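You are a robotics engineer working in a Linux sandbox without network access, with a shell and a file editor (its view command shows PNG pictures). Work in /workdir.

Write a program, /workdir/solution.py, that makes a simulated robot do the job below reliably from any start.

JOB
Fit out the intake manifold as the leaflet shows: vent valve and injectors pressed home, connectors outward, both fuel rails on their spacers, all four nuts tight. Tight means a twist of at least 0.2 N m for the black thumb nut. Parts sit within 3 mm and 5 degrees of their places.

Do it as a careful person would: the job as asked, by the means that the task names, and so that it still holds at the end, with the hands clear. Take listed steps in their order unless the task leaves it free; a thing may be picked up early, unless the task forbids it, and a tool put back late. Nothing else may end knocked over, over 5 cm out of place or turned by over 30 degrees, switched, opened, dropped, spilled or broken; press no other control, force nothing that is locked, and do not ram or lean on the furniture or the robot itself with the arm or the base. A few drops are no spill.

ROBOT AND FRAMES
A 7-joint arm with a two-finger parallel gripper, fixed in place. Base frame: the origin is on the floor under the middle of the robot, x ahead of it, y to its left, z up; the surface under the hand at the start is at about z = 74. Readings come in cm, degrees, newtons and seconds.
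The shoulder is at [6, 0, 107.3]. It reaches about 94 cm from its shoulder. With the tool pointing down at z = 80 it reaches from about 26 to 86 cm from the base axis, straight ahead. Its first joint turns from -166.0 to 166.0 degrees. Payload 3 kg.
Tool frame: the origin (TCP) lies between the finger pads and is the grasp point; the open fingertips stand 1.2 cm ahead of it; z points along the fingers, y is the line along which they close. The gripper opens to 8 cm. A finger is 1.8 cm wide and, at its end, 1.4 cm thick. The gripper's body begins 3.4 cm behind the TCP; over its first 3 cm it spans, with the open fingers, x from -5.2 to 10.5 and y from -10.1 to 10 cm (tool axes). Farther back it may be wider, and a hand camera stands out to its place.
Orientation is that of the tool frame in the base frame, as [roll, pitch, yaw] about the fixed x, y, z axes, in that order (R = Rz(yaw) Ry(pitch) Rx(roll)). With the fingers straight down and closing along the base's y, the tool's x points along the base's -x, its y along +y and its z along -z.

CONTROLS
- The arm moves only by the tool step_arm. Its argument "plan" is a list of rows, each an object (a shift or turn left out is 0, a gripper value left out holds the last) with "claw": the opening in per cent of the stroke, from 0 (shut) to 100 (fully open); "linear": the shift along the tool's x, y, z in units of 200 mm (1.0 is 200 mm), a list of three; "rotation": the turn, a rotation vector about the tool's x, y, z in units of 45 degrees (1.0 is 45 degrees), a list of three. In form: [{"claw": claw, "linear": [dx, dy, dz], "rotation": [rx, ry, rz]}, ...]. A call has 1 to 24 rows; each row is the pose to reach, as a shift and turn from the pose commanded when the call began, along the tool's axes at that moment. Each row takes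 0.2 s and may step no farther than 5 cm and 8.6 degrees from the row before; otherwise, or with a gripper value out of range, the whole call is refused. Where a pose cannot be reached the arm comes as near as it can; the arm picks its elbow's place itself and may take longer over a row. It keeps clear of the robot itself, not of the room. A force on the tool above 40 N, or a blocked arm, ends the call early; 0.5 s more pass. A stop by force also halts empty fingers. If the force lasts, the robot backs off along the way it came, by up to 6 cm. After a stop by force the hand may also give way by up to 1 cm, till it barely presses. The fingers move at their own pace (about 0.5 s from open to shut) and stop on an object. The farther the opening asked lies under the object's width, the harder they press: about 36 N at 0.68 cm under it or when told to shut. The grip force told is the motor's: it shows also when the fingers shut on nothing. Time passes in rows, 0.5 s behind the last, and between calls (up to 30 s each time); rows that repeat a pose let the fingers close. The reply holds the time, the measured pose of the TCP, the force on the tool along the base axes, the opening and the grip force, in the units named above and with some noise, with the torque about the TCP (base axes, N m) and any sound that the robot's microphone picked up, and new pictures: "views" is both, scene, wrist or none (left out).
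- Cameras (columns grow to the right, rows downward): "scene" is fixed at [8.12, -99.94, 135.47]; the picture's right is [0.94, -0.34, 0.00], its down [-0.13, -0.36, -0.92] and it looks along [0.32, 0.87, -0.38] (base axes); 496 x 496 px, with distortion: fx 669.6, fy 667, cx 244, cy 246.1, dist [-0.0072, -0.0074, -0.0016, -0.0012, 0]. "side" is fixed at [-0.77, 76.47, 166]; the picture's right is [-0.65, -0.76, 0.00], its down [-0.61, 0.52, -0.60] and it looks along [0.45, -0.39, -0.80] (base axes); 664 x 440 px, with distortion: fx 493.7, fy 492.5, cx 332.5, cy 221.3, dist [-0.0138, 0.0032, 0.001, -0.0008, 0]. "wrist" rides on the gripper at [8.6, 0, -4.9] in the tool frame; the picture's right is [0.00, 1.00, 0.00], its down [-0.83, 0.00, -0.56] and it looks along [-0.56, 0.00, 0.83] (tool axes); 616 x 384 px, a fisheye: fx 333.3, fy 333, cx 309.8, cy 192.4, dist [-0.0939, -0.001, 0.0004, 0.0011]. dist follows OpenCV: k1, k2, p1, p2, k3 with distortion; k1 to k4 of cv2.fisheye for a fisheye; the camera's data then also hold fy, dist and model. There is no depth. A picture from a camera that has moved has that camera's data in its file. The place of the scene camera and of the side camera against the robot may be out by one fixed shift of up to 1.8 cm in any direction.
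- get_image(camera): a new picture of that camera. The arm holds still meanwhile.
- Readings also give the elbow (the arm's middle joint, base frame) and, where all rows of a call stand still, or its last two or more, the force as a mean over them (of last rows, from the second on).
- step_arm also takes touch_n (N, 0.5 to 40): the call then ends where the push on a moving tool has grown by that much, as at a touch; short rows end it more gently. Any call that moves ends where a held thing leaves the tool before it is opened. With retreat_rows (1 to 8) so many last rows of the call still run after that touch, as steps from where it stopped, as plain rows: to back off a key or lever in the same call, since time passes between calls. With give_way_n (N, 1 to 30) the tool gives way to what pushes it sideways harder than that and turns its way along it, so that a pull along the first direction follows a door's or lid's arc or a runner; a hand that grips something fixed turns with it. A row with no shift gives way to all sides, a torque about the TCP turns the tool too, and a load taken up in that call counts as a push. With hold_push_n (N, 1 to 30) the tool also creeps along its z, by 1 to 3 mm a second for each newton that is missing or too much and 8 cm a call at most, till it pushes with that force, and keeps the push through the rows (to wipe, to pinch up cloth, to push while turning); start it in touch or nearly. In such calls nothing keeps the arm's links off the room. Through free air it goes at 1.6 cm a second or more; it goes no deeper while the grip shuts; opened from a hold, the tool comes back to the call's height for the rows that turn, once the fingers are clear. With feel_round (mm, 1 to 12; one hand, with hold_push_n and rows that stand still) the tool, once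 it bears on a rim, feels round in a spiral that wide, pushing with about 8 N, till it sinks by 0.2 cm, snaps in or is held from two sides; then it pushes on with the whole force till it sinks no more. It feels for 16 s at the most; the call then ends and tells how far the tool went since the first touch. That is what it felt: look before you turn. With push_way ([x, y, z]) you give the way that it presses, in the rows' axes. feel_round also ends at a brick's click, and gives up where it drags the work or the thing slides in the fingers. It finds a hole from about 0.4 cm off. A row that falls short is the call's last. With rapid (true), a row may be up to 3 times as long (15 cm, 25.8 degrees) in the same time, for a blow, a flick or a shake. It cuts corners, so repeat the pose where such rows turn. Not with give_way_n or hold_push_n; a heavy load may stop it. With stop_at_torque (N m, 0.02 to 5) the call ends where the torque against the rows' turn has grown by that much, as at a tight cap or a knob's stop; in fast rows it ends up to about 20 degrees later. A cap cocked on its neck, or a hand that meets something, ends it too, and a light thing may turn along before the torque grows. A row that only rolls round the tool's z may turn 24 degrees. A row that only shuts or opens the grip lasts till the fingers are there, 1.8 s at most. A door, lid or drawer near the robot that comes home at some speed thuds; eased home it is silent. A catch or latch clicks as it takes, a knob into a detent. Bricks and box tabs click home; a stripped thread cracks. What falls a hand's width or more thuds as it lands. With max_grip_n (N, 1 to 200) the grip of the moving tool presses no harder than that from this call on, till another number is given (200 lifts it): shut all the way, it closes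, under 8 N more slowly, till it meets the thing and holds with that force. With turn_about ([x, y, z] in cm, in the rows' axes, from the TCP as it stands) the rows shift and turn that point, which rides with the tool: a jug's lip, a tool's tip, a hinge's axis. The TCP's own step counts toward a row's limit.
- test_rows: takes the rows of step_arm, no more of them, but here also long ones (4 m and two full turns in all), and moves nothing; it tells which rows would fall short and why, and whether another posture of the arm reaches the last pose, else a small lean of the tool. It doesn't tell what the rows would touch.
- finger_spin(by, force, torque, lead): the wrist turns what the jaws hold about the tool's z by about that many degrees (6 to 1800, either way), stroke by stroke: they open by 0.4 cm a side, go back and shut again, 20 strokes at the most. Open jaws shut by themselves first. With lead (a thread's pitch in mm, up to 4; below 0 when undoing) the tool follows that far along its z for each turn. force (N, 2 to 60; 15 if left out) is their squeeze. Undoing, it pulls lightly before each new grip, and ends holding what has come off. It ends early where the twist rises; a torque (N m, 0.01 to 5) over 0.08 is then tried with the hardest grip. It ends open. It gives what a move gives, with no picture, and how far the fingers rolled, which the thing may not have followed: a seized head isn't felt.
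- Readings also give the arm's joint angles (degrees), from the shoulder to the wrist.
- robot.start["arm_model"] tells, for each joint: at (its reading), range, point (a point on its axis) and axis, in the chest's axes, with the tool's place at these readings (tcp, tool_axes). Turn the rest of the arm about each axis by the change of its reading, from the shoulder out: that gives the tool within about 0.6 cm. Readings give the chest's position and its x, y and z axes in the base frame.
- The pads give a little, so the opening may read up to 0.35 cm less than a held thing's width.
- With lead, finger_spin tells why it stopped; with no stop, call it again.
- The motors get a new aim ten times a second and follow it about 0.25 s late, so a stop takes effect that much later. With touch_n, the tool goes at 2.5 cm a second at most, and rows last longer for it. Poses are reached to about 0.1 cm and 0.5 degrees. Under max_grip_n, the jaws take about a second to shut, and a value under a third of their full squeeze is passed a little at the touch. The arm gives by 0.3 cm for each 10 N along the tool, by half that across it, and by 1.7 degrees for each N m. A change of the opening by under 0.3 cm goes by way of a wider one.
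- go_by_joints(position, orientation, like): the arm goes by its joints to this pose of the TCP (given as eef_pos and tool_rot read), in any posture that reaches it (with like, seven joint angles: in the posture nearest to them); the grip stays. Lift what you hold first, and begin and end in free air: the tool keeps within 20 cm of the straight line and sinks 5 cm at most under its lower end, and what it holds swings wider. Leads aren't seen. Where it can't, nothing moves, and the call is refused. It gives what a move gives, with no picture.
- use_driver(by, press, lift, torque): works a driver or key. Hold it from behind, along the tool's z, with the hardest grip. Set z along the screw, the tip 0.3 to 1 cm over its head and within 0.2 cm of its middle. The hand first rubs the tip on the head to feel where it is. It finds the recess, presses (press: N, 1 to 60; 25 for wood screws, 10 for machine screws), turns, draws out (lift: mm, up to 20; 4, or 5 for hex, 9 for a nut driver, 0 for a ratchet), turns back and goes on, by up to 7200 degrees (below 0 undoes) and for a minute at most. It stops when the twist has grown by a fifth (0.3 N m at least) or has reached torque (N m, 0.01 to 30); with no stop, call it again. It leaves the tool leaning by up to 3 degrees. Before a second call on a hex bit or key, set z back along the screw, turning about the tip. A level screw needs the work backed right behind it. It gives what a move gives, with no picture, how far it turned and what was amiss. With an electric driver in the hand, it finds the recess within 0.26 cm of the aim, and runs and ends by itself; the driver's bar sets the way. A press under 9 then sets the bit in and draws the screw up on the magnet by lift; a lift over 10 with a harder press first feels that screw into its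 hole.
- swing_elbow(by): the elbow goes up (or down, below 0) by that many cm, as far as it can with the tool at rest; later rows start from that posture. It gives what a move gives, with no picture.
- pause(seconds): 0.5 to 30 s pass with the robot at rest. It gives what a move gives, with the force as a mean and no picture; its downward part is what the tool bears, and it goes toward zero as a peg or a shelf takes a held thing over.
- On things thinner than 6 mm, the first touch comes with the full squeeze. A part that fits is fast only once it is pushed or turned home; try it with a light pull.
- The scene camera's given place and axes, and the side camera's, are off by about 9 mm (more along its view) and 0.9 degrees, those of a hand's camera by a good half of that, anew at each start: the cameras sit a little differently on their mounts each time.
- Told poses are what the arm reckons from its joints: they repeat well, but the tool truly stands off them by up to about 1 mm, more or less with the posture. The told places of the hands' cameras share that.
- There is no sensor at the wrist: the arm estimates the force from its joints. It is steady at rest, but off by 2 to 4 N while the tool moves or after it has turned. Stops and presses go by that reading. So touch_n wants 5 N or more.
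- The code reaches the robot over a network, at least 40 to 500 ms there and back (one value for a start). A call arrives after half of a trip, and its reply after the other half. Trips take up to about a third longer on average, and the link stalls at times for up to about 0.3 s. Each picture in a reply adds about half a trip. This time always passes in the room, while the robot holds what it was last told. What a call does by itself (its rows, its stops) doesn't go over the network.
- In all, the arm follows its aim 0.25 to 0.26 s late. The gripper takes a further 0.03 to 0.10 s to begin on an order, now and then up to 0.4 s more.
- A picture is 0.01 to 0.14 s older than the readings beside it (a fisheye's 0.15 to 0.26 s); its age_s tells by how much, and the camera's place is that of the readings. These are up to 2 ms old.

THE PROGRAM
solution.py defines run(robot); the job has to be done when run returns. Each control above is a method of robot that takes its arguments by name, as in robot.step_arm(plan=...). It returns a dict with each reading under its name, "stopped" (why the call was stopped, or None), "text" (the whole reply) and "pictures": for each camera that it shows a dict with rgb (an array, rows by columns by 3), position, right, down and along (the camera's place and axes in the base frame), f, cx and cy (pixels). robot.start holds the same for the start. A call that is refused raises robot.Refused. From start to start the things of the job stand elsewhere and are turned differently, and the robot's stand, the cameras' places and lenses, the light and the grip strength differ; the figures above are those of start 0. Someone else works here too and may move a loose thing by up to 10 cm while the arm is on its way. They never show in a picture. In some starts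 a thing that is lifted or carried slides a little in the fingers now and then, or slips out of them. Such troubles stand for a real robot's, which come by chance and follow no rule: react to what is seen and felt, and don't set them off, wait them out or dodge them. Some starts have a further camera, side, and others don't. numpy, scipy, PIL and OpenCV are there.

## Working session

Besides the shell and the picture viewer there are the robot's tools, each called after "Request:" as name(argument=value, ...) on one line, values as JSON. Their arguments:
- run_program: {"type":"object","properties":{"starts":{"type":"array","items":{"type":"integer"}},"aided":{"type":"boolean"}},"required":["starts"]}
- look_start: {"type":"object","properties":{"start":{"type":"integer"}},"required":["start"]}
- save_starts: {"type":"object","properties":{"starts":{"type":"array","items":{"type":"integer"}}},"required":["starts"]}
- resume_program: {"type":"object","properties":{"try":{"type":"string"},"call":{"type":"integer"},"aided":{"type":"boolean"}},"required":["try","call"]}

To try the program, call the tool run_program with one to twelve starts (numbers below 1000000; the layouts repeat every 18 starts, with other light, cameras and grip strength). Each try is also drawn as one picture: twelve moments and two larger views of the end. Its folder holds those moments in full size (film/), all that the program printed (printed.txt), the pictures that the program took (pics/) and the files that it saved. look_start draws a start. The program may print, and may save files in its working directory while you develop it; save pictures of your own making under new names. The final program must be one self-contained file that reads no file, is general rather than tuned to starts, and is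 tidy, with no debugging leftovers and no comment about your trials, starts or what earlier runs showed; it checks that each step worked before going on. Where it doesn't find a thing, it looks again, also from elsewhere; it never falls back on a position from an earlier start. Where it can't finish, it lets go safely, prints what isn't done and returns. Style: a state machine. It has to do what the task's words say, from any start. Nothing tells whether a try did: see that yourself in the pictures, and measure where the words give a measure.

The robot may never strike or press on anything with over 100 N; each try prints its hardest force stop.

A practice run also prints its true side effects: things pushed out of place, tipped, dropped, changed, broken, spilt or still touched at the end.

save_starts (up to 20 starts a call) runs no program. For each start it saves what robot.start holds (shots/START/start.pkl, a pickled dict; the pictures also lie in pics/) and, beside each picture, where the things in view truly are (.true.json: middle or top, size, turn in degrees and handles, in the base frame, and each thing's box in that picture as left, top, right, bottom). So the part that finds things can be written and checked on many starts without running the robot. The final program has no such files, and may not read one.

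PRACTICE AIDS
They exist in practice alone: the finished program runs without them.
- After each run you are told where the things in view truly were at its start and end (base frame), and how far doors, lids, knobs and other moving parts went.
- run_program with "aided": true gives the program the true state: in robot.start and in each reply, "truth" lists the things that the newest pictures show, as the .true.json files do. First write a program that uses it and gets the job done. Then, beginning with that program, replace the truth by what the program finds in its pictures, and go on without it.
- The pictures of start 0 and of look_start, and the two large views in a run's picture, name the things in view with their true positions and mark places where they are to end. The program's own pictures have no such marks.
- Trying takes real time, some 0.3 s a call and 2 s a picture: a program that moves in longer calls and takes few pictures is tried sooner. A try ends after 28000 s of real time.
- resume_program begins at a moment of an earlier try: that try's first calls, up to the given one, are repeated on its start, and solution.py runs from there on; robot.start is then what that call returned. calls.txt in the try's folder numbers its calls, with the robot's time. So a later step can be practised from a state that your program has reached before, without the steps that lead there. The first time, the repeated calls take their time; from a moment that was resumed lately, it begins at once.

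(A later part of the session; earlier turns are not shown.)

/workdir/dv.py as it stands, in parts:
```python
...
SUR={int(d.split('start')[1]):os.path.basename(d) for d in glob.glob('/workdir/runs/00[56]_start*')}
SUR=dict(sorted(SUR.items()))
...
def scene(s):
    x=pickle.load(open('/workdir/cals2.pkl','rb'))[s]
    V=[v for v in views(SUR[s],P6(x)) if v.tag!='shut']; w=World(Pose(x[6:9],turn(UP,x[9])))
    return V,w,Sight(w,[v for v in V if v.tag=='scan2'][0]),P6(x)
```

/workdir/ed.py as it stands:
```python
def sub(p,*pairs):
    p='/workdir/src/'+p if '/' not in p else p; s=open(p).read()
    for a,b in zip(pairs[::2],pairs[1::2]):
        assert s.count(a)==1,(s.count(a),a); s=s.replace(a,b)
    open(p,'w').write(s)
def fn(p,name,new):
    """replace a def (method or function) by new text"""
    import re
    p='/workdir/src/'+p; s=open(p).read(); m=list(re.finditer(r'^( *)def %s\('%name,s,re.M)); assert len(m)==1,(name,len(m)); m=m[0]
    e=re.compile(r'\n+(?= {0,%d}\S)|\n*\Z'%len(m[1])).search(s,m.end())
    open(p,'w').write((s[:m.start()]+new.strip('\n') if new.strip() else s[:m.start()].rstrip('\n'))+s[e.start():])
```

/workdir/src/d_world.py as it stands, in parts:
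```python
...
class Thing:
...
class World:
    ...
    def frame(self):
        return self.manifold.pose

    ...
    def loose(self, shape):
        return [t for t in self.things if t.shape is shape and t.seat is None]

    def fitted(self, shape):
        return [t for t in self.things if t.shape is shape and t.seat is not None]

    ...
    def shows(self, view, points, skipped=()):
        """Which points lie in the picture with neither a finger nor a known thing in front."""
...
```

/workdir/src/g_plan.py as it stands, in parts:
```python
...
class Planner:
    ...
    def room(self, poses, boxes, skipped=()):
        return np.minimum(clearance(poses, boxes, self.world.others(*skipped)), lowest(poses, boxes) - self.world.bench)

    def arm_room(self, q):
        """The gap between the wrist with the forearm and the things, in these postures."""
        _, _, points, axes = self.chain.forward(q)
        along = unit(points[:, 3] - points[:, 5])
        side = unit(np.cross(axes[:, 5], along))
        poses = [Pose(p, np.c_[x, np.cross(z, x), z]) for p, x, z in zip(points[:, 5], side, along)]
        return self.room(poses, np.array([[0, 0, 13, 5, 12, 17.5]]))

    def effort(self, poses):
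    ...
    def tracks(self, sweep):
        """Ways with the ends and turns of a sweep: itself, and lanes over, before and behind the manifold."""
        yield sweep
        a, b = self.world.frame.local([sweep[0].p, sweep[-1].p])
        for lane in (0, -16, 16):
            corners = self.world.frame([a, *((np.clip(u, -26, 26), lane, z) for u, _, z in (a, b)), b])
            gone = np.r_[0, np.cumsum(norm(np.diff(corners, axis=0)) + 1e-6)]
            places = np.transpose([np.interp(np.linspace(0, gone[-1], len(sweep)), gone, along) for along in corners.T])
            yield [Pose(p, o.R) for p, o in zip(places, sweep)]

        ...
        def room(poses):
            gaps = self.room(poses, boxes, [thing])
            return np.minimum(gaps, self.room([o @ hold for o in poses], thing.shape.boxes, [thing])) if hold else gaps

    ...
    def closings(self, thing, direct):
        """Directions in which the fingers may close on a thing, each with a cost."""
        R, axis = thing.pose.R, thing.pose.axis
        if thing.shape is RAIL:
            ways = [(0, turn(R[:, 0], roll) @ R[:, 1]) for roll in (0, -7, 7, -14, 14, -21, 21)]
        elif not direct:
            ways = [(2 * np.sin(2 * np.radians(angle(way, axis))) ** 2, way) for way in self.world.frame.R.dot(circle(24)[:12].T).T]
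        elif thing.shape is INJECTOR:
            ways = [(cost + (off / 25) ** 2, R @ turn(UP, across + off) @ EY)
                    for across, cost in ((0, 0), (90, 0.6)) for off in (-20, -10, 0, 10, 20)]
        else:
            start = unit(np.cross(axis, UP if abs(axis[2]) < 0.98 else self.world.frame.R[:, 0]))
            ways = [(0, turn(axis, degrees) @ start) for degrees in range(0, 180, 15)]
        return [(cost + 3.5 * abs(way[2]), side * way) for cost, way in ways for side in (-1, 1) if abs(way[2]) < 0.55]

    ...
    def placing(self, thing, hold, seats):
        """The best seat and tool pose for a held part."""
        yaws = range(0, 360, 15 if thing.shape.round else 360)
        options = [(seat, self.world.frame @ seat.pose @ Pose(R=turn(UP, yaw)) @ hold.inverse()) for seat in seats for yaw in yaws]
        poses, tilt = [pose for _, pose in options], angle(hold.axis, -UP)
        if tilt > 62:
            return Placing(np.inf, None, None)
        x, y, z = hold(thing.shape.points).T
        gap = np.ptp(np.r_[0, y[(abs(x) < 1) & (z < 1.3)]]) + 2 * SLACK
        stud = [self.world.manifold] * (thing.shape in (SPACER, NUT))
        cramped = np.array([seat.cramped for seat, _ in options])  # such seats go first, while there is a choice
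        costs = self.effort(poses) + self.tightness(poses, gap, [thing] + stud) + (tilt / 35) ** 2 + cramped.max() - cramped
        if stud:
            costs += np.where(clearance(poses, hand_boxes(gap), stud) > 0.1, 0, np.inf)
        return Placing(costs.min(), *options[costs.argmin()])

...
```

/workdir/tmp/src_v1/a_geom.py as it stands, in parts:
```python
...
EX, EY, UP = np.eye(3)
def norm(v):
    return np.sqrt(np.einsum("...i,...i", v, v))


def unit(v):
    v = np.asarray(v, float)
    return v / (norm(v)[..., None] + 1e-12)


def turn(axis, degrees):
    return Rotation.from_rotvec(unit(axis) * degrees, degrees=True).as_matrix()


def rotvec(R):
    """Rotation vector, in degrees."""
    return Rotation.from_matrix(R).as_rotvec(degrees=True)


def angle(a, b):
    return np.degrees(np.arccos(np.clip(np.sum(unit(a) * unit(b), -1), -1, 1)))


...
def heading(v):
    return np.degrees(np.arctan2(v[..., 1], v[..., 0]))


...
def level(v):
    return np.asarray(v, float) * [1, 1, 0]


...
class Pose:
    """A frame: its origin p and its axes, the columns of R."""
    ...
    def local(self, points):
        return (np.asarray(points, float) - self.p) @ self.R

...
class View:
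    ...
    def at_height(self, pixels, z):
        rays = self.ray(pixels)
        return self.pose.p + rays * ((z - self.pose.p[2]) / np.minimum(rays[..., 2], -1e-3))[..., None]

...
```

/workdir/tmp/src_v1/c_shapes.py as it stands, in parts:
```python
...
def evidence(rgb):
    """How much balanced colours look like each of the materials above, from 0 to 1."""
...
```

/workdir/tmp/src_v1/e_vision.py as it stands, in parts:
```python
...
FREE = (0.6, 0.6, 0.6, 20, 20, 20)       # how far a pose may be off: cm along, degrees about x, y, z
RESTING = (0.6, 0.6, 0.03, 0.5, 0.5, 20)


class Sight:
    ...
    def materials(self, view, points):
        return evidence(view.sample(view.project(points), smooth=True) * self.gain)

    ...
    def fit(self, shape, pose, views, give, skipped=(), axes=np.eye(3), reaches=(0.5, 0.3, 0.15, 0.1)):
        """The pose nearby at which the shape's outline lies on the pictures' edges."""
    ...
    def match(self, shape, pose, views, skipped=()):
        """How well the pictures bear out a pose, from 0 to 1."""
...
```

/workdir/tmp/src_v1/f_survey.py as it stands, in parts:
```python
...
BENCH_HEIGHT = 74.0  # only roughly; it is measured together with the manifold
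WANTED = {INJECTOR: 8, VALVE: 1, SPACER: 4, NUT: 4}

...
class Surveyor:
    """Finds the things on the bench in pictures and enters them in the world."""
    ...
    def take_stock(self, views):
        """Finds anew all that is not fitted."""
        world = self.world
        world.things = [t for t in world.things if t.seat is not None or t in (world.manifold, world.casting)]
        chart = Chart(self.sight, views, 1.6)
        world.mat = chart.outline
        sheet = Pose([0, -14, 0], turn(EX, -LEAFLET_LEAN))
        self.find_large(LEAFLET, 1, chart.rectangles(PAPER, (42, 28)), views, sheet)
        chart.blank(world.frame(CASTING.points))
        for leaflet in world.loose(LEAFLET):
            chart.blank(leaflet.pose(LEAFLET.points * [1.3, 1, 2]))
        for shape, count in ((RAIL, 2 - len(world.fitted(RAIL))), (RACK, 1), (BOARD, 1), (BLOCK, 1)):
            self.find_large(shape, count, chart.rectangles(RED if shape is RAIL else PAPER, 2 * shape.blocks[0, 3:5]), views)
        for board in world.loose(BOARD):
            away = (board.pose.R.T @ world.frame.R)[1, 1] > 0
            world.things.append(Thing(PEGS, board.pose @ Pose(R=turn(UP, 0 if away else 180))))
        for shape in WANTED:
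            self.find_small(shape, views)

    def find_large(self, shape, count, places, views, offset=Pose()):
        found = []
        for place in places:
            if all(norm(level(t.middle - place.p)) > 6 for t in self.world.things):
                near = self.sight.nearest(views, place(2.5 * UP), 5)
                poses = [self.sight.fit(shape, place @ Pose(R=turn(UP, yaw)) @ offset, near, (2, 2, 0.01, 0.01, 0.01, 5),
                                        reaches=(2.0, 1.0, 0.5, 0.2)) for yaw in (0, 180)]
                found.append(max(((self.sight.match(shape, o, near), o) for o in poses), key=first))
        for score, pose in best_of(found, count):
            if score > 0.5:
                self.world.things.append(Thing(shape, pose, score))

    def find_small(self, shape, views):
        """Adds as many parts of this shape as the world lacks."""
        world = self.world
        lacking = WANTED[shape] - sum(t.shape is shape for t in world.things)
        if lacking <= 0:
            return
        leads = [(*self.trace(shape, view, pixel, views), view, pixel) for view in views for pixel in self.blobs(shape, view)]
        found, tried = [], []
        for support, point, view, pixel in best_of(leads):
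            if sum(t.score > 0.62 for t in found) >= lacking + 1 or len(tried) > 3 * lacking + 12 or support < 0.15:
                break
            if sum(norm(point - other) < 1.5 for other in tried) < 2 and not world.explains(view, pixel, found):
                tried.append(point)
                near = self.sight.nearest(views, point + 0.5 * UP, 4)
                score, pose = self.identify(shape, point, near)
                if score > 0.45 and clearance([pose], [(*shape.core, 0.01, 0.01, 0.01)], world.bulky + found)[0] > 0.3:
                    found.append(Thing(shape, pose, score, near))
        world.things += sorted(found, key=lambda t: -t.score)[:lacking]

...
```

View /workdir/v/a.png

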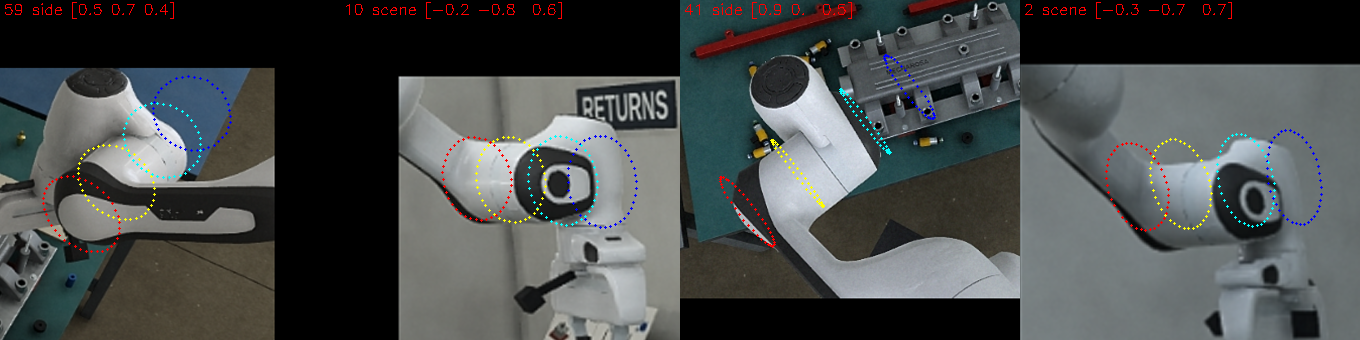

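```bash
cd /workdir && python3 - <<'E'
from ed import *
sub('g_plan.py',
'''        along = unit(points[:, 3] - points[:, 5])
        side = unit(np.cross(axes[:, 5], along))
        poses = [Pose(p, np.c_[x, np.cross(z, x), z]) for p, x, z in zip(points[:, 5], side, along)]
        return self.room(poses, np.array([[0, 0, 13, 5, 12, 17.5]]))
''','''        poses = [Pose(p, np.c_[np.cross(y, z), y, z]) for p, y, z in zip(points[:, 5], axes[:, 5], -axes[:, 4])]
        return self.room(poses, np.array([[0, 3.8, 0, 3, 9, 4.8], [0, 3.8, 13, 4.8, 9, 16]]))
''',
'''            ways = [(0, turn(R[:, 0], roll) @ R[:, 1]) for roll in (0, -7, 7, -14, 14, -21, 21)]
''','''            ways = [(abs(yaw) / 8, R @ turn(UP, yaw) @ turn(EX, roll) @ EY)
                    for roll in range(-20, 21, 5) for yaw in ((0,) if direct else (0, -4, 4))]
''',
'for lane in (0, -16, 16):','for lane in (0, -3, 3, -16, 16):',
'+ cramped.max() - cramped','+ 1.6 * (cramped.max() - cramped)')
sub('f_survey.py','SPACER: 4, NUT: 4}','SPACER: 4, NUT: 4, RAIL: 2}',
'''        for shape in WANTED:
            self.find_small(shape, views)
''','''        for shape in (INJECTOR, VALVE, SPACER, NUT):
            self.find_small(shape, views)

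    def lacking(self, shape):
        return WANTED[shape] - sum(t.shape is shape for t in self.world.things)
''',
'((RAIL, 2 - len(world.fitted(RAIL))),','((RAIL, self.lacking(RAIL)),',
'''        world = self.world
        lacking = WANTED[shape] - sum(t.shape is shape for t in world.things)
''','''        world, lacking = self.world, self.lacking(shape)
''',
'''    def find_small(''','''    def red_points(self, views):
        """Points in space that look red in most pictures and belong to no known thing."""
        world, clouds = self.world, []
        for view in views:
            pixels = 4 * np.argwhere(evidence(view.smooth[::4, ::4] * self.sight.gain)[..., RED] > 0.6)[:, ::-1]
            clouds += [view.at_height(pixels[::len(pixels) // 500 + 1], world.bench + z) for z in np.arange(0.5, 19, 0.5)]
        points = np.concatenate(clouds + [[world.frame.p]])
        points = points[sum(self.sight.materials(view, points)[:, RED] > 0.5 for view in views) >= max(2, 0.7 * len(views))]
        for thing in world.things:
            if thing.shape in (RAIL, LEAFLET):
                points = points[np.any(abs(thing.pose.local(points) - thing.shape.middle) > np.ptp(thing.shape.points, axis=0) / 2 + 1.5, 1)]
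        return np.unique(np.round(points / 0.6), axis=0) * 0.6

    def find_rail(self, views):
        """Adds a rail, however it lies, along the longest line of red points."""
        def beside(origin, way):
            return points[norm(np.cross(points - origin, way)) < 1.8]

        points, found = self.red_points(views), []
        if len(points) < 50:
            return
        lines = [(a, unit(b - a)) for a, b in np.random.default_rng(0).choice(points, (400, 2)) if norm(b - a) > 8]
        origin, way = max(lines, key=lambda line: len(beside(*line)), default=(points[0], EX))
        for _ in range(3):
            near = beside(origin, way)
            origin, way = near.mean(0), np.linalg.svd(near - near.mean(0), full_matrices=False)[2][0]
        along = np.sort((near - origin) @ way)
        along = max(np.split(along, np.nonzero(np.diff(along) > 5)[0] + 1), key=len)
        places = {round(end - side * RAIL.blocks[0, 3]) for end, side in zip(np.percentile(along, (0.5, 99.5)), (-1, 1))}
        for roll in (0, 90, 270, 180, 30, 330, 60, 300, 135, 225):
            for x, side in itertools.product(places, (-1, 1)):
                across = unit(np.cross(UP, side * way))
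                R = np.c_[side * way, across, np.cross(side * way, across)] @ turn(EX, roll)
                pose = self.sight.fit(RAIL, Pose(origin + x * way - R @ RAIL.core, R), views, (1.5, 1, 1, 15, 3, 3),
                                      axes=R, reaches=(1.5, 0.8, 0.4, 0.2, 0.1))
                found.append((self.sight.match(RAIL, pose, views), pose))
            if max(found, key=first)[0] > 0.72:
                break
        score, pose = max(found, key=first)
        if abs(pose.p[2] - self.world.bench) < 0.4 and angle(pose.axis, UP) < 10 and abs(pose.R[2, 0]) < 0.02:
            pose = Pose(level(pose.p) + self.world.bench * UP, turn(UP, heading(pose.R[:, 0])))
            pose = self.sight.fit(RAIL, pose, views, FLAT)
        if score > 0.45:
            self.world.things.append(Thing(RAIL, pose, score, views))

    def find_small(''',
'near, (2, 2, 0.01, 0.01, 0.01, 5),\n                                        reaches','near, FLAT,\n                                        reaches')
sub('e_vision.py','''0.5, 0.5, 20)
''','''0.5, 0.5, 20)
FLAT = (2, 2, 0.01, 0.01, 0.01, 5)
''')
E
OMP_NUM_THREADS=1 python3 t2.py 2 | grep -v "nut\|spacer" & cat > t6.py <<'E'
from t2 import *
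for s in SUR:
    w,arm,pl=world(s); V,_,si,m=scene(s); si.world=w; su=Surveyor(si)
    for t in w.loose(RAIL):
        w.things.remove(t); vs=sorted(V,key=lambda v:-w.shows(v,t.pose(RAIL.points[::9])).mean()+norm(v.pose.p-t.middle)/200)[:4]; t0=time.time(); su.find_rail(vs); n=w.things[-1]
        if su.lacking(RAIL): print(s,'none')
        else: print(s,'%.2f %.1fs'%(n.score,time.time()-t0),t.pose.local(n.pose.p),rotvec(t.pose.R.T@n.pose.R).round(1)); w.things.remove(n)
        w.things.append(t)
E
OMP_NUM_THREADS=1 python3 t6.py; wait
```

```text
0 0.85 0.7s [-0.13  0.01 -0.01] [ 0.  0. -0.]
0 0.85 0.8s [ 0.06  0.   -0.  ] [ 0. -0. -0.]
1 0.83 0.8s [-0.12 -0.01 -0.  ] [ 0.  0. -0.]
1 0.83 0.7s [ 0.12  0.   -0.  ] [ 0. -0. -0.]
2 0.87 0.7s [ 0.08 -0.   -0.  ] [ 0. -0. -0.]
2 0.86 0.7s [-0.05  0.01 -0.  ] [ 0.  0. -0.]
3 0.86 0.7s [ 0.11  0.01 -0.  ] [ 0. -0. -0.]
3 0.86 0.8s [-0.08  0.   -0.01] [ 0.  0. -0.]
4 0.85 0.4s [ 0.09  0.01 -0.  ] [ 0. -0.  0.]
4 0.82 0.8s [0.16 0.01 0.  ] [ 0. -0. -0.]
5 0.86 0.7s [-0.15  0.   -0.  ] [0. 0. 0.]
5 0.83 0.7s [ 0.05  0.01 -0.  ] [ 0. -0. -0.]
6 0.84 0.7s [-0.15 -0.02 -0.  ] [0.  0.  0.1]
6 0.81 0.7s [ 0.07 -0.01  0.  ] [ 0. -0. -0.]
7 0.85 0.4s [-0.15 -0.01 -0.  ] [0. 0. 0.]
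7 0.80 0.7s [0.12 0.   0.  ] [ 0. -0.  0.]
8 0.84 0.8s [-0.07  0.   -0.  ] [ 0. -0. -0.]
8 0.84 0.7s [ 0.1   0.01 -0.  ] [ 0. -0. -0.]
9 0.86 0.7s [-0.1  0.  -0. ] [ 0.  0. -0.]
9 0.86 0.7s [ 0.09 -0.01 -0.  ] [ 0. -0. -0.]
10 0.83 0.7s [ 0.13 -0.01 -0.  ] [ 0. -0. -0.]
10 0.80 0.7s [-0.13 -0.   -0.  ] [ 0.  0. -0.]
11 0.87 0.6s [ 0.08 -0.   -0.  ] [-0. -0.  0.]
11 0.81 0.7s [ 0.09 -0.   -0.  ] [ 0. -0.  0.]
12 0.83 0.6s [-0.08 -0.01 -0.  ] [-0.  0.  0.]
12 0.83 0.7s [-0.1  0.   0. ] [ 0. -0. -0.]
14 0.85 0.4s [ 0.09  0.   -0.  ] [ 0. -0. -0.]
14 0.84 0.7s [-0.14 -0.    0.  ] [ 0.  0. -0.]
start 2
  vent valve [22. 15.] r81 t0 1.0s c0.9 h-119 p9 r0 z3.1 w2.0/3.4 True [z19 v10 0.1s] | -9->None>None c0.1 [6. 0.] h-114 p9 r0 [z15 v-0 hz5.7 1.0s]
  injector [-15. -20.] r36 t89 0.3s c1.7 h65 p9 r0 z1.5 w3.7/5.0 True [z19 v-5 0.1s] | 79->18.0>None c2.0 [17. 10.] h170 p-18 r0 [z12 v-16 hz15.2 1.3s] [z15 v3 hz6.7 1.1s]
  injector [-31.  14.] r71 t90 0.4s c1.8 h48 p9 r0 z1.5 w3.7/5.0 True [z19 v11 0.1s] | 80->18.0>None c2.0 [ 17. -10.] h-10 p-18 r0 [z16 v0 hz7.1 1.2s] [z15 v-1 hz20.0 1.2s]
  injector [-36. -20.] r41 t90 0.4s c1.9 h-149 p0 r0 z1.5 w3.7/5.0 True [z19 v-3 0.0s] | -90->-18.0>None c2.2 [-6. 10.] h-9 p18 r0 [z17 v0 hz7.5 1.1s] [z20 v0 hz8.5 1.1s]
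  injector [-40. -11.] r51 t89 0.6s c9.3 h-165 p0 r0 z1.5 w6.5/8.0 False [z19 v1 0.0s] to [-35.  14.   2.] [z5 v3 hz0.5 0.4s]
  injector [-42.   4.] r65 t89 0.7s c2.2 h-105 p0 r0 z1.5 w3.7/5.0 True [z19 v8 0.0s] | -89->-18.0>None c2.5 [  6. -10.] h169 p18 r0 [z17 v0 hz9.2 1.2s] [z20 v0 hz14.8 1.3s]
  injector [-44.  13.] r74 t89 0.6s c2.2 h47 p9 r0 z1.5 w3.7/5.0 True [z19 v13 0.0s] | 79->18.0>0 c2.8 [ -6. -10.] h-10 p0 r0 [z16 v0 hz6.3 1.1s] [z20 v0 hz12.7 1.2s]
  injector [-44. -17.] r48 t90 0.6s c2.3 h-149 p0 r0 z1.5 w3.7/5.0 True [z19 v-0 0.0s] | 90->18.0>-12 c2.8 [ 6. 10.] h170 p11 r0 [z17 v0 hz7.3 1.1s] [z20 v-0 hz9.4 1.3s]
  injector [-46.  -7.] r57 t89 0.5s c1.9 h37 p0 r0 z1.5 w3.7/5.0 True [z19 v4 0.0s] | 89->18.0>0 c2.2 [-17.  10.] h170 p0 r0 [z17 v-0 hz6.9 1.2s] [z20 v-0 hz9.2 1.3s]
  fuel rail [-22.  23.] r79 t0 0.4s c0.9 h-178 p9 r0 z1.6 w2.1/3.6 True [z19 v14 0.0s] | -9->None>None c0.1 [  0. -10.] h179 p9 r0 [z18 v11 hz14.3 2.3s]
  fuel rail [23. 22.] r88 t0 38.3s NONE
  total 107 s
```

```bash
cd /workdir && ls && wc -l src/* && cat build.sh && cat src/a_*.py src/b_arm.py
```

```text
P0.npy
P1.npy
__pycache__
build.sh
cal0.npy
cals.pkl
cals2.pkl
dv.py
ed.py
ex
fv.py
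g1.py
g10.py
g11.py
g12.py
g13.py
g14.py
g15.py
g16.py
g17.py
g18.py
g19.py
g2.py
g20.py
g21.py
g22.py
g23.py
g24.py
g3.py
g4.py
g5.py
g6.py
g7.py
g8.py
g9.py
geo.py
lg.sh
ls.py
mont.py
pics
pr.py
runs
sh.py
shots
shp.py
solution.py
src
start0
sv.py
t1.py
t2.py
t3.py
t4.py
t5.py
t6.py
t7.py
t8.py
t9.py
tb.py
tmp
tr.py
v
   195 src/a_geom.py
   154 src/b_arm.py
   202 src/c_shapes.py
   151 src/d_world.py
   173 src/e_vision.py
   272 src/f_survey.py
   392 src/g_plan.py
   157 src/h_hand.py
   197 src/i_job.py
  1893 total
#!/bin/bash
# build.sh dev ['extra python'] | build.sh final
cd /workdir
if [ "$1" = dev ]; then cat src/*.py ex/dev.py ex/devrun.py > solution.py; echo -e "$2" >> solution.py
else cat src/*.py | grep -v '#dev$' > solution.py; fi
python3 -m py_compile solution.py && wc -l solution.py
"""Fits out the intake manifold: vent valve, injectors, spacers, fuel rails, thumb nuts.

Lengths are in cm and forces in newtons. A state machine (see Job) takes one part at a
time through finding, picking, righting, fitting and checking, by the wrist camera.
"""
import collections
import enum
import functools
import itertools

import cv2
import numpy as np
from scipy.ndimage import maximum_filter
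from scipy.optimize import least_squares
from scipy.spatial.transform import Rotation

# --------------------------------------------------------------------------- geometry

EX, EY, UP = np.eye(3)


def norm(v):
    return np.sqrt(np.einsum("...i,...i", v, v))


def unit(v):
    v = np.asarray(v, float)
    return v / (norm(v)[..., None] + 1e-12)


def turn(axis, degrees):
    return Rotation.from_rotvec(unit(axis) * degrees, degrees=True).as_matrix()


def rotvec(R):
    """Rotation vector, in degrees."""
    return Rotation.from_matrix(R).as_rotvec(degrees=True)


def angle(a, b):
    return np.degrees(np.arccos(np.clip(np.sum(unit(a) * unit(b), -1), -1, 1)))


def swing(a, b):
    """The shortest turn that takes direction a to direction b."""
    axis = np.cross(a, b)
    return turn(axis if norm(axis) > 1e-9 else np.cross(a, [0.6, 0.7, 0.4]), angle(a, b))


def heading(v):
    return np.degrees(np.arctan2(v[..., 1], v[..., 0]))


def wrap(degrees):
    return (degrees + 180) % 360 - 180


def level(v):
    return np.asarray(v, float) * [1, 1, 0]


def ramp(x, zero, one):
    return np.clip((x - zero) / (one - zero), 0, 1)


def first(item):
    return item[0]


def best_of(scored, count=None):
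    return sorted(scored, key=first, reverse=True)[:count]


def circle(n):
    a = np.arange(n) * 2 * np.pi / n
    return np.c_[np.cos(a), np.sin(a), np.zeros(n)]


def sphere(n):
    z, a = 1 - (np.arange(n) + 0.5) * 2 / n, 2.39996 * np.arange(n)
    return np.c_[np.sqrt(1 - z * z) * np.cos(a), np.sqrt(1 - z * z) * np.sin(a), z]


def hand_down(yaw):
    """Fingers straight down, the camera looking toward the heading yaw."""
    return turn(UP, yaw) @ np.diag([-1.0, 1.0, -1.0])


class Pose:
    """A frame: its origin p and its axes, the columns of R."""

    def __init__(self, p=(0, 0, 0), R=np.eye(3)):
        self.p, self.R = np.array(p, float), np.array(R, float)

    def __matmul__(self, other):
        return Pose(self.p + self.R @ other.p, self.R @ other.R)

    def __call__(self, points):
        return np.asarray(points, float) @ self.R.T + self.p

    def local(self, points):
        return (np.asarray(points, float) - self.p) @ self.R

    def inverse(self):
        return Pose(-self.p @ self.R, self.R.T)

    def shifted(self, by):
        return Pose(self.p + by, self.R)

    def turned(self, R, about):
        return Pose(about + R @ (self.p - about), R @ self.R)

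    def toward(self, other, share):
        step = Rotation.from_rotvec(rotvec(self.R.T @ other.R) * share, degrees=True)
        return Pose(self.p + share * (other.p - self.p), self.R @ step.as_matrix())

    def apart(self, other):
        """Distance and angle to another pose."""
        return norm(other.p - self.p), norm(rotvec(self.R.T @ other.R))

    @property
    def axis(self):
        return self.R[:, 2]


def stack(poses):
    return np.array([o.p for o in poses]), np.array([o.R for o in poses])


# ----------------------------------------------------------------------------- camera

CAMERA = Pose([8.6, 0, -4.8], Rotation.from_matrix(
    [[0, -0.8266, -0.5628], [1, 0, 0], [0, -0.5628, 0.8266]]).as_matrix())


class View:
    """A picture of the wrist camera. mount is the camera's true pose in its told one."""

    def __init__(self, picture, tool, gap, mount):
        self.rgb = np.ascontiguousarray(picture["rgb"], np.uint8)
        self.smooth = cv2.GaussianBlur(self.rgb, (0, 0), 0.8)
        axes = np.c_[picture["right"], picture["down"], picture["along"]]
        self.told = Pose(picture["position"], Rotation.from_matrix(axes).as_matrix())
        self.tool = tool
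        self.focal = np.array([picture["f"], picture.get("fy", picture["f"])])
        self.centre = np.array([picture["cx"], picture["cy"]])
        self.dist = np.array(picture["dist"], float)
        self.gap = gap
        self.remount(mount)

    def remount(self, mount):
        self.pose = self.told @ mount

    def stretch(self, theta):
        t, k = theta * theta, self.dist
        return 1 + t * (k[0] + t * (k[1] + t * (k[2] + t * k[3])))

    def project(self, points):
        c = self.pose.local(points)
        r = np.hypot(c[..., 0], c[..., 1]) + 1e-9
        theta = np.minimum(np.arctan2(r, c[..., 2]), 1.6)
        return c[..., :2] * (theta * self.stretch(theta) / r)[..., None] * self.focal + self.centre

    def ray(self, pixels):
        xy = (np.asarray(pixels, float) - self.centre) / self.focal
        theta = r = norm(xy) + 1e-9
        for _ in range(12):
            theta = r / self.stretch(theta)
        rays = np.concatenate([xy * (np.sin(theta) / r)[..., None], np.cos(theta)[..., None]], -1)
        return rays @ self.pose.R.T

    def at_height(self, pixels, z):
        rays = self.ray(pixels)
        return self.pose.p + rays * ((z - self.pose.p[2]) / np.minimum(rays[..., 2], -1e-3))[..., None]

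    def holds(self, pixels):
        """Which pixels lie inside the picture and the lens's circle."""
        size = np.array(self.rgb.shape[1::-1])
        return np.all((pixels > 4) & (pixels < size - 5), -1) & (norm(pixels - self.centre) < 0.5 * size[0])

    def sample(self, pixels, smooth=False):
        """Colours at these pixels (an array of any shape); black outside the picture."""
        pixels = np.asarray(pixels, np.float32)
        flat = pixels.reshape(-1, 2)
        grid = np.resize(flat, (len(flat) // 256 + 1, 256, 2))
        got = np.float32(cv2.remap(self.smooth if smooth else self.rgb, grid, None, cv2.INTER_LINEAR))
        return got.reshape(-1, 3)[:len(flat)].reshape(pixels.shape[:-1] + (3,))


def viewpoint(target, distance, yaw, lean):
    """Tool pose whose camera faces target, leaning from the vertical toward the heading yaw."""
    R = turn(UP, yaw) @ turn(EY, -lean) @ np.array([[0.0, 1, 0], [1, 0, 0], [0, 0, -1]])
    return Pose(target - distance * R[:, 2], R) @ CAMERA.inverse()


# -------------------------------------------------------------------------------- arm

class Setback(Exception):
    """A step did not work out."""


class Kinematics:
    """The arm's chain, for many postures at a time. Angles are in degrees."""

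    def __init__(self, start):
        model = start["arm_model"]
        chest = Pose(start["chest position"], np.array(start["chest axes"]).T)
        self.zero = np.array(model["at"])
        self.low, self.high = np.array(model["range"], float).T
        self.low[[1, 3]] = -60, 29  # the upper arm is not to lean far back, nor the elbow to pass its full stretch
        self.points = chest(model["point"])
        self.axes = unit(np.array(model["axis"]) @ chest.R.T)
        self.tool = chest @ Pose(model["tcp"], Rotation.from_matrix(np.array(model["tool_axes"]).T).as_matrix())
        self.shoulder = self.points[0]
        self.cross = np.cross(np.eye(3), self.axes[:, None])

    def forward(self, q):
        """Tool positions and axes, and each joint's point and axis."""
        a = np.radians(np.atleast_2d(q) - self.zero)[:, :, None, None]
        steps = np.eye(3) + np.sin(a) * self.cross + (1 - np.cos(a)) * (self.cross @ self.cross)
        R, t, points, axes = np.tile(np.eye(3), (len(a), 1, 1)), 0, [], []
        for j in range(7):
            points.append(R @ self.points[j] + t)
            axes.append(R @ self.axes[j])
            R = R @ steps[:, j]
            t = points[j] - R @ self.points[j]
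        return R @ self.tool.p + t, R @ self.tool.R, np.stack(points, 1), np.stack(axes, 1)

    def inverse(self, poses, seeds=None):
        """Postures for these poses, and how strained each is (infinite where out of reach)."""
        p, R = np.array([o.p for o in poses]), np.array([o.R for o in poses])
        if seeds is None:
            q = np.tile([0.0, 20, 0, 115, 0, 45, 0], (len(p), 1))
            q[:, 0] = heading(p - 20 * R[:, :, 2] - self.shoulder)
            rest = np.swapaxes(self.forward(q)[1], 1, 2) @ R
            roll = np.degrees(np.arctan2(rest[:, 1, 0] - rest[:, 0, 1], rest[:, 0, 0] + rest[:, 1, 1]))
            middle = (self.low[6] + self.high[6]) / 2
            q[:, 6] = middle + wrap(roll - middle)
        else:
            q = np.array(np.broadcast_to(seeds, (len(p), 7)), float)
        ease = np.array([1, 1, 0.3, 1, 1, 1, 1.0])
        for _ in range(30):
            at, now, points, axes = self.forward(q)
            miss = np.c_[(p - at) / 30, Rotation.from_matrix(R @ np.swapaxes(now, 1, 2)).as_rotvec()]
            if np.abs(miss).max() < 2e-4:
                break
            J = np.concatenate([np.cross(axes, at[:, None] - points) / 30, axes], 2)
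            A = np.swapaxes(J, 1, 2) @ (J * ease[:, None]) + 2e-4 * np.eye(6)
            step = np.degrees(ease * (J @ np.linalg.solve(A, miss[..., None]))[..., 0])
            q += step * np.minimum(1, 20 / (np.abs(step).max(1, keepdims=True) + 1e-9))
            q[:, 3] = np.maximum(q[:, 3], self.low[3])
        spare = np.outer(4 + 8 * np.cos(np.radians(q[:, 4])) ** 2, np.arange(7) == 3)  # won by swinging the folded elbow out
        room = np.minimum(q - self.low, self.high + spare - q)
        strain = np.sum(np.maximum(0, 1 - room / 30) ** 2, 1) + ramp(q[:, 3] - self.high[3], -6, 6)
        return q, np.where((np.abs(miss).max(1) < 2e-3) & (room.min(1) > 6), strain, np.inf)


class Arm:
    """Sends the tool along poses given in the base frame, and keeps the latest readings."""

    def __init__(self, robot):
        self.robot = robot
        self.chain = Kinematics(robot.start)
        self.mount = Pose()
        self.heard = ""
        self.read(robot.start)
        self.aim = self.pose

    def read(self, reply):
        self.pose = Pose(reply["eef_pos"], Rotation.from_euler("xyz", reply["tool_rot"], degrees=True).as_matrix())
        self.joints = np.array(reply["joint angles"], float)
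        self.force = np.array(reply.get("mean force", reply["wrist_force"]), float)
        self.torque = np.array(reply["torque"], float)
        self.gap = reply["finger_gap"]
        self.squeeze = reply["grip_force"]
        self.stopped = reply["stopped"] or next((key for key in reply if key.startswith("out of reach")), None)
        self.heard += reply.get("heard") or ""
        picture = reply.get("pictures", {}).get("wrist")
        self.view = View(picture, self.pose, self.gap, self.mount) if picture else None

    def call(self, control, **arguments):
        """Any control that leaves the tool at a pose of its own choosing."""
        self.read(getattr(self.robot, control)(**arguments))
        self.aim = self.pose

    def picture(self):
        if self.view is None:
            picture = self.robot.get_image(camera="wrist")["pictures"]["wrist"]
            self.view = View(picture, self.pose, self.gap, self.mount)
        return self.view

    def send(self, rows, opening=None, look=False, **options):
        """One row for each pose. Tells whether all rows ran."""
        while rows:
            count = len(rows) if len(rows) <= 24 else min(24, len(rows) - 3)
            batch, rows, start = rows[:count], rows[count:], self.aim
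            plan = [{"linear": (start.local(o.p) / 20).round(6).tolist(),
                     "rotation": (rotvec(start.R.T @ o.R) / 45).round(6).tolist()} for o in batch]
            if opening is not None:
                plan[0]["claw"] = float(np.clip(opening / 8 * 100, 0, 100))
            self.read(self.robot.step_arm(plan=plan, views="wrist" if look and not rows else "none", **options))
            free = not rows and norm(self.force) < 4 and batch[-1].apart(self.pose)[0] > 0.25
            self.aim = self.pose if free or self.stopped or "hold_push_n" in options else batch[-1]
            if self.stopped:
                return False
        return True

    def move(self, *poses, step=4.5, rest=0, **options):
        """Straight from pose to pose, by step cm a row at the most, then so many rows at rest."""
        rows, last = [], self.aim
        for pose in poses:
            distance, degrees = last.apart(pose)
            count = int(np.ceil(max(distance / step, degrees / 8.3, 1e-6)))
            rows += [last.toward(pose, (k + 1) / count) for k in range(count)]
            last = pose
        return self.send(rows + [last] * rest, **options)

    def glide(self, path, step=4.7, rest=0, **options):
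        """Along a finely divided path, easing in and out and round its corners."""
        path = [self.aim] + path
        ways = np.diff(stack(path)[0], axis=0)
        bends = np.r_[0, norm(np.diff(ways / (norm(ways)[:, None] + 0.05), axis=0)) ** 2]
        cost = [max(d / step, a / 8.2) for d, a in (a.apart(b) for a, b in zip(path, path[1:]))]
        done = np.r_[0, np.cumsum(cost + 0.3 * (bends + np.roll(bends, -1)) + 1e-9)]
        pace = np.r_[0.55, np.ones(max(0, int(np.ceil(done[-1] - 1.35)))), 0.6, 0.2]
        marks = np.interp(np.cumsum(pace) / pace.sum() * done[-1], done, np.arange(len(path)))
        rows = [path[int(m)].toward(path[min(int(m) + 1, len(path) - 1)], m % 1) for m in marks[:-1]]
        return self.send(rows + [path[-1]] * (1 + rest), **options)

    def sweep(self, goal):
        """A path to goal as the joints would go, rising evenly, and its postures; no path if goal is out of reach."""
        q, strain = self.chain.inverse([self.aim, goal])
        q[0, 6] = self.joints[6] + wrap(q[0, 6] - self.joints[6])
        postures = np.linspace(*q, 50)
        p, R = self.chain.forward(postures)[:2]
        p[:, 2] = np.linspace(self.aim.p[2], goal.p[2], 50)
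        return ([self.aim, *map(Pose, p[1:-1], R[1:-1]), goal] if np.isfinite(strain[1]) else None), postures

    def leap(self, pose, posture):
        self.call("go_by_joints", position=pose.p.tolist(), like=posture.tolist(),
                  orientation=Rotation.from_matrix(pose.R).as_euler("xyz", degrees=True).tolist())

    def grip(self, force=200, **options):
        self.send([self.aim], opening=0, max_grip_n=force, **options)

    def open(self, opening, **options):
        self.send([self.aim], opening=opening, **options)
```

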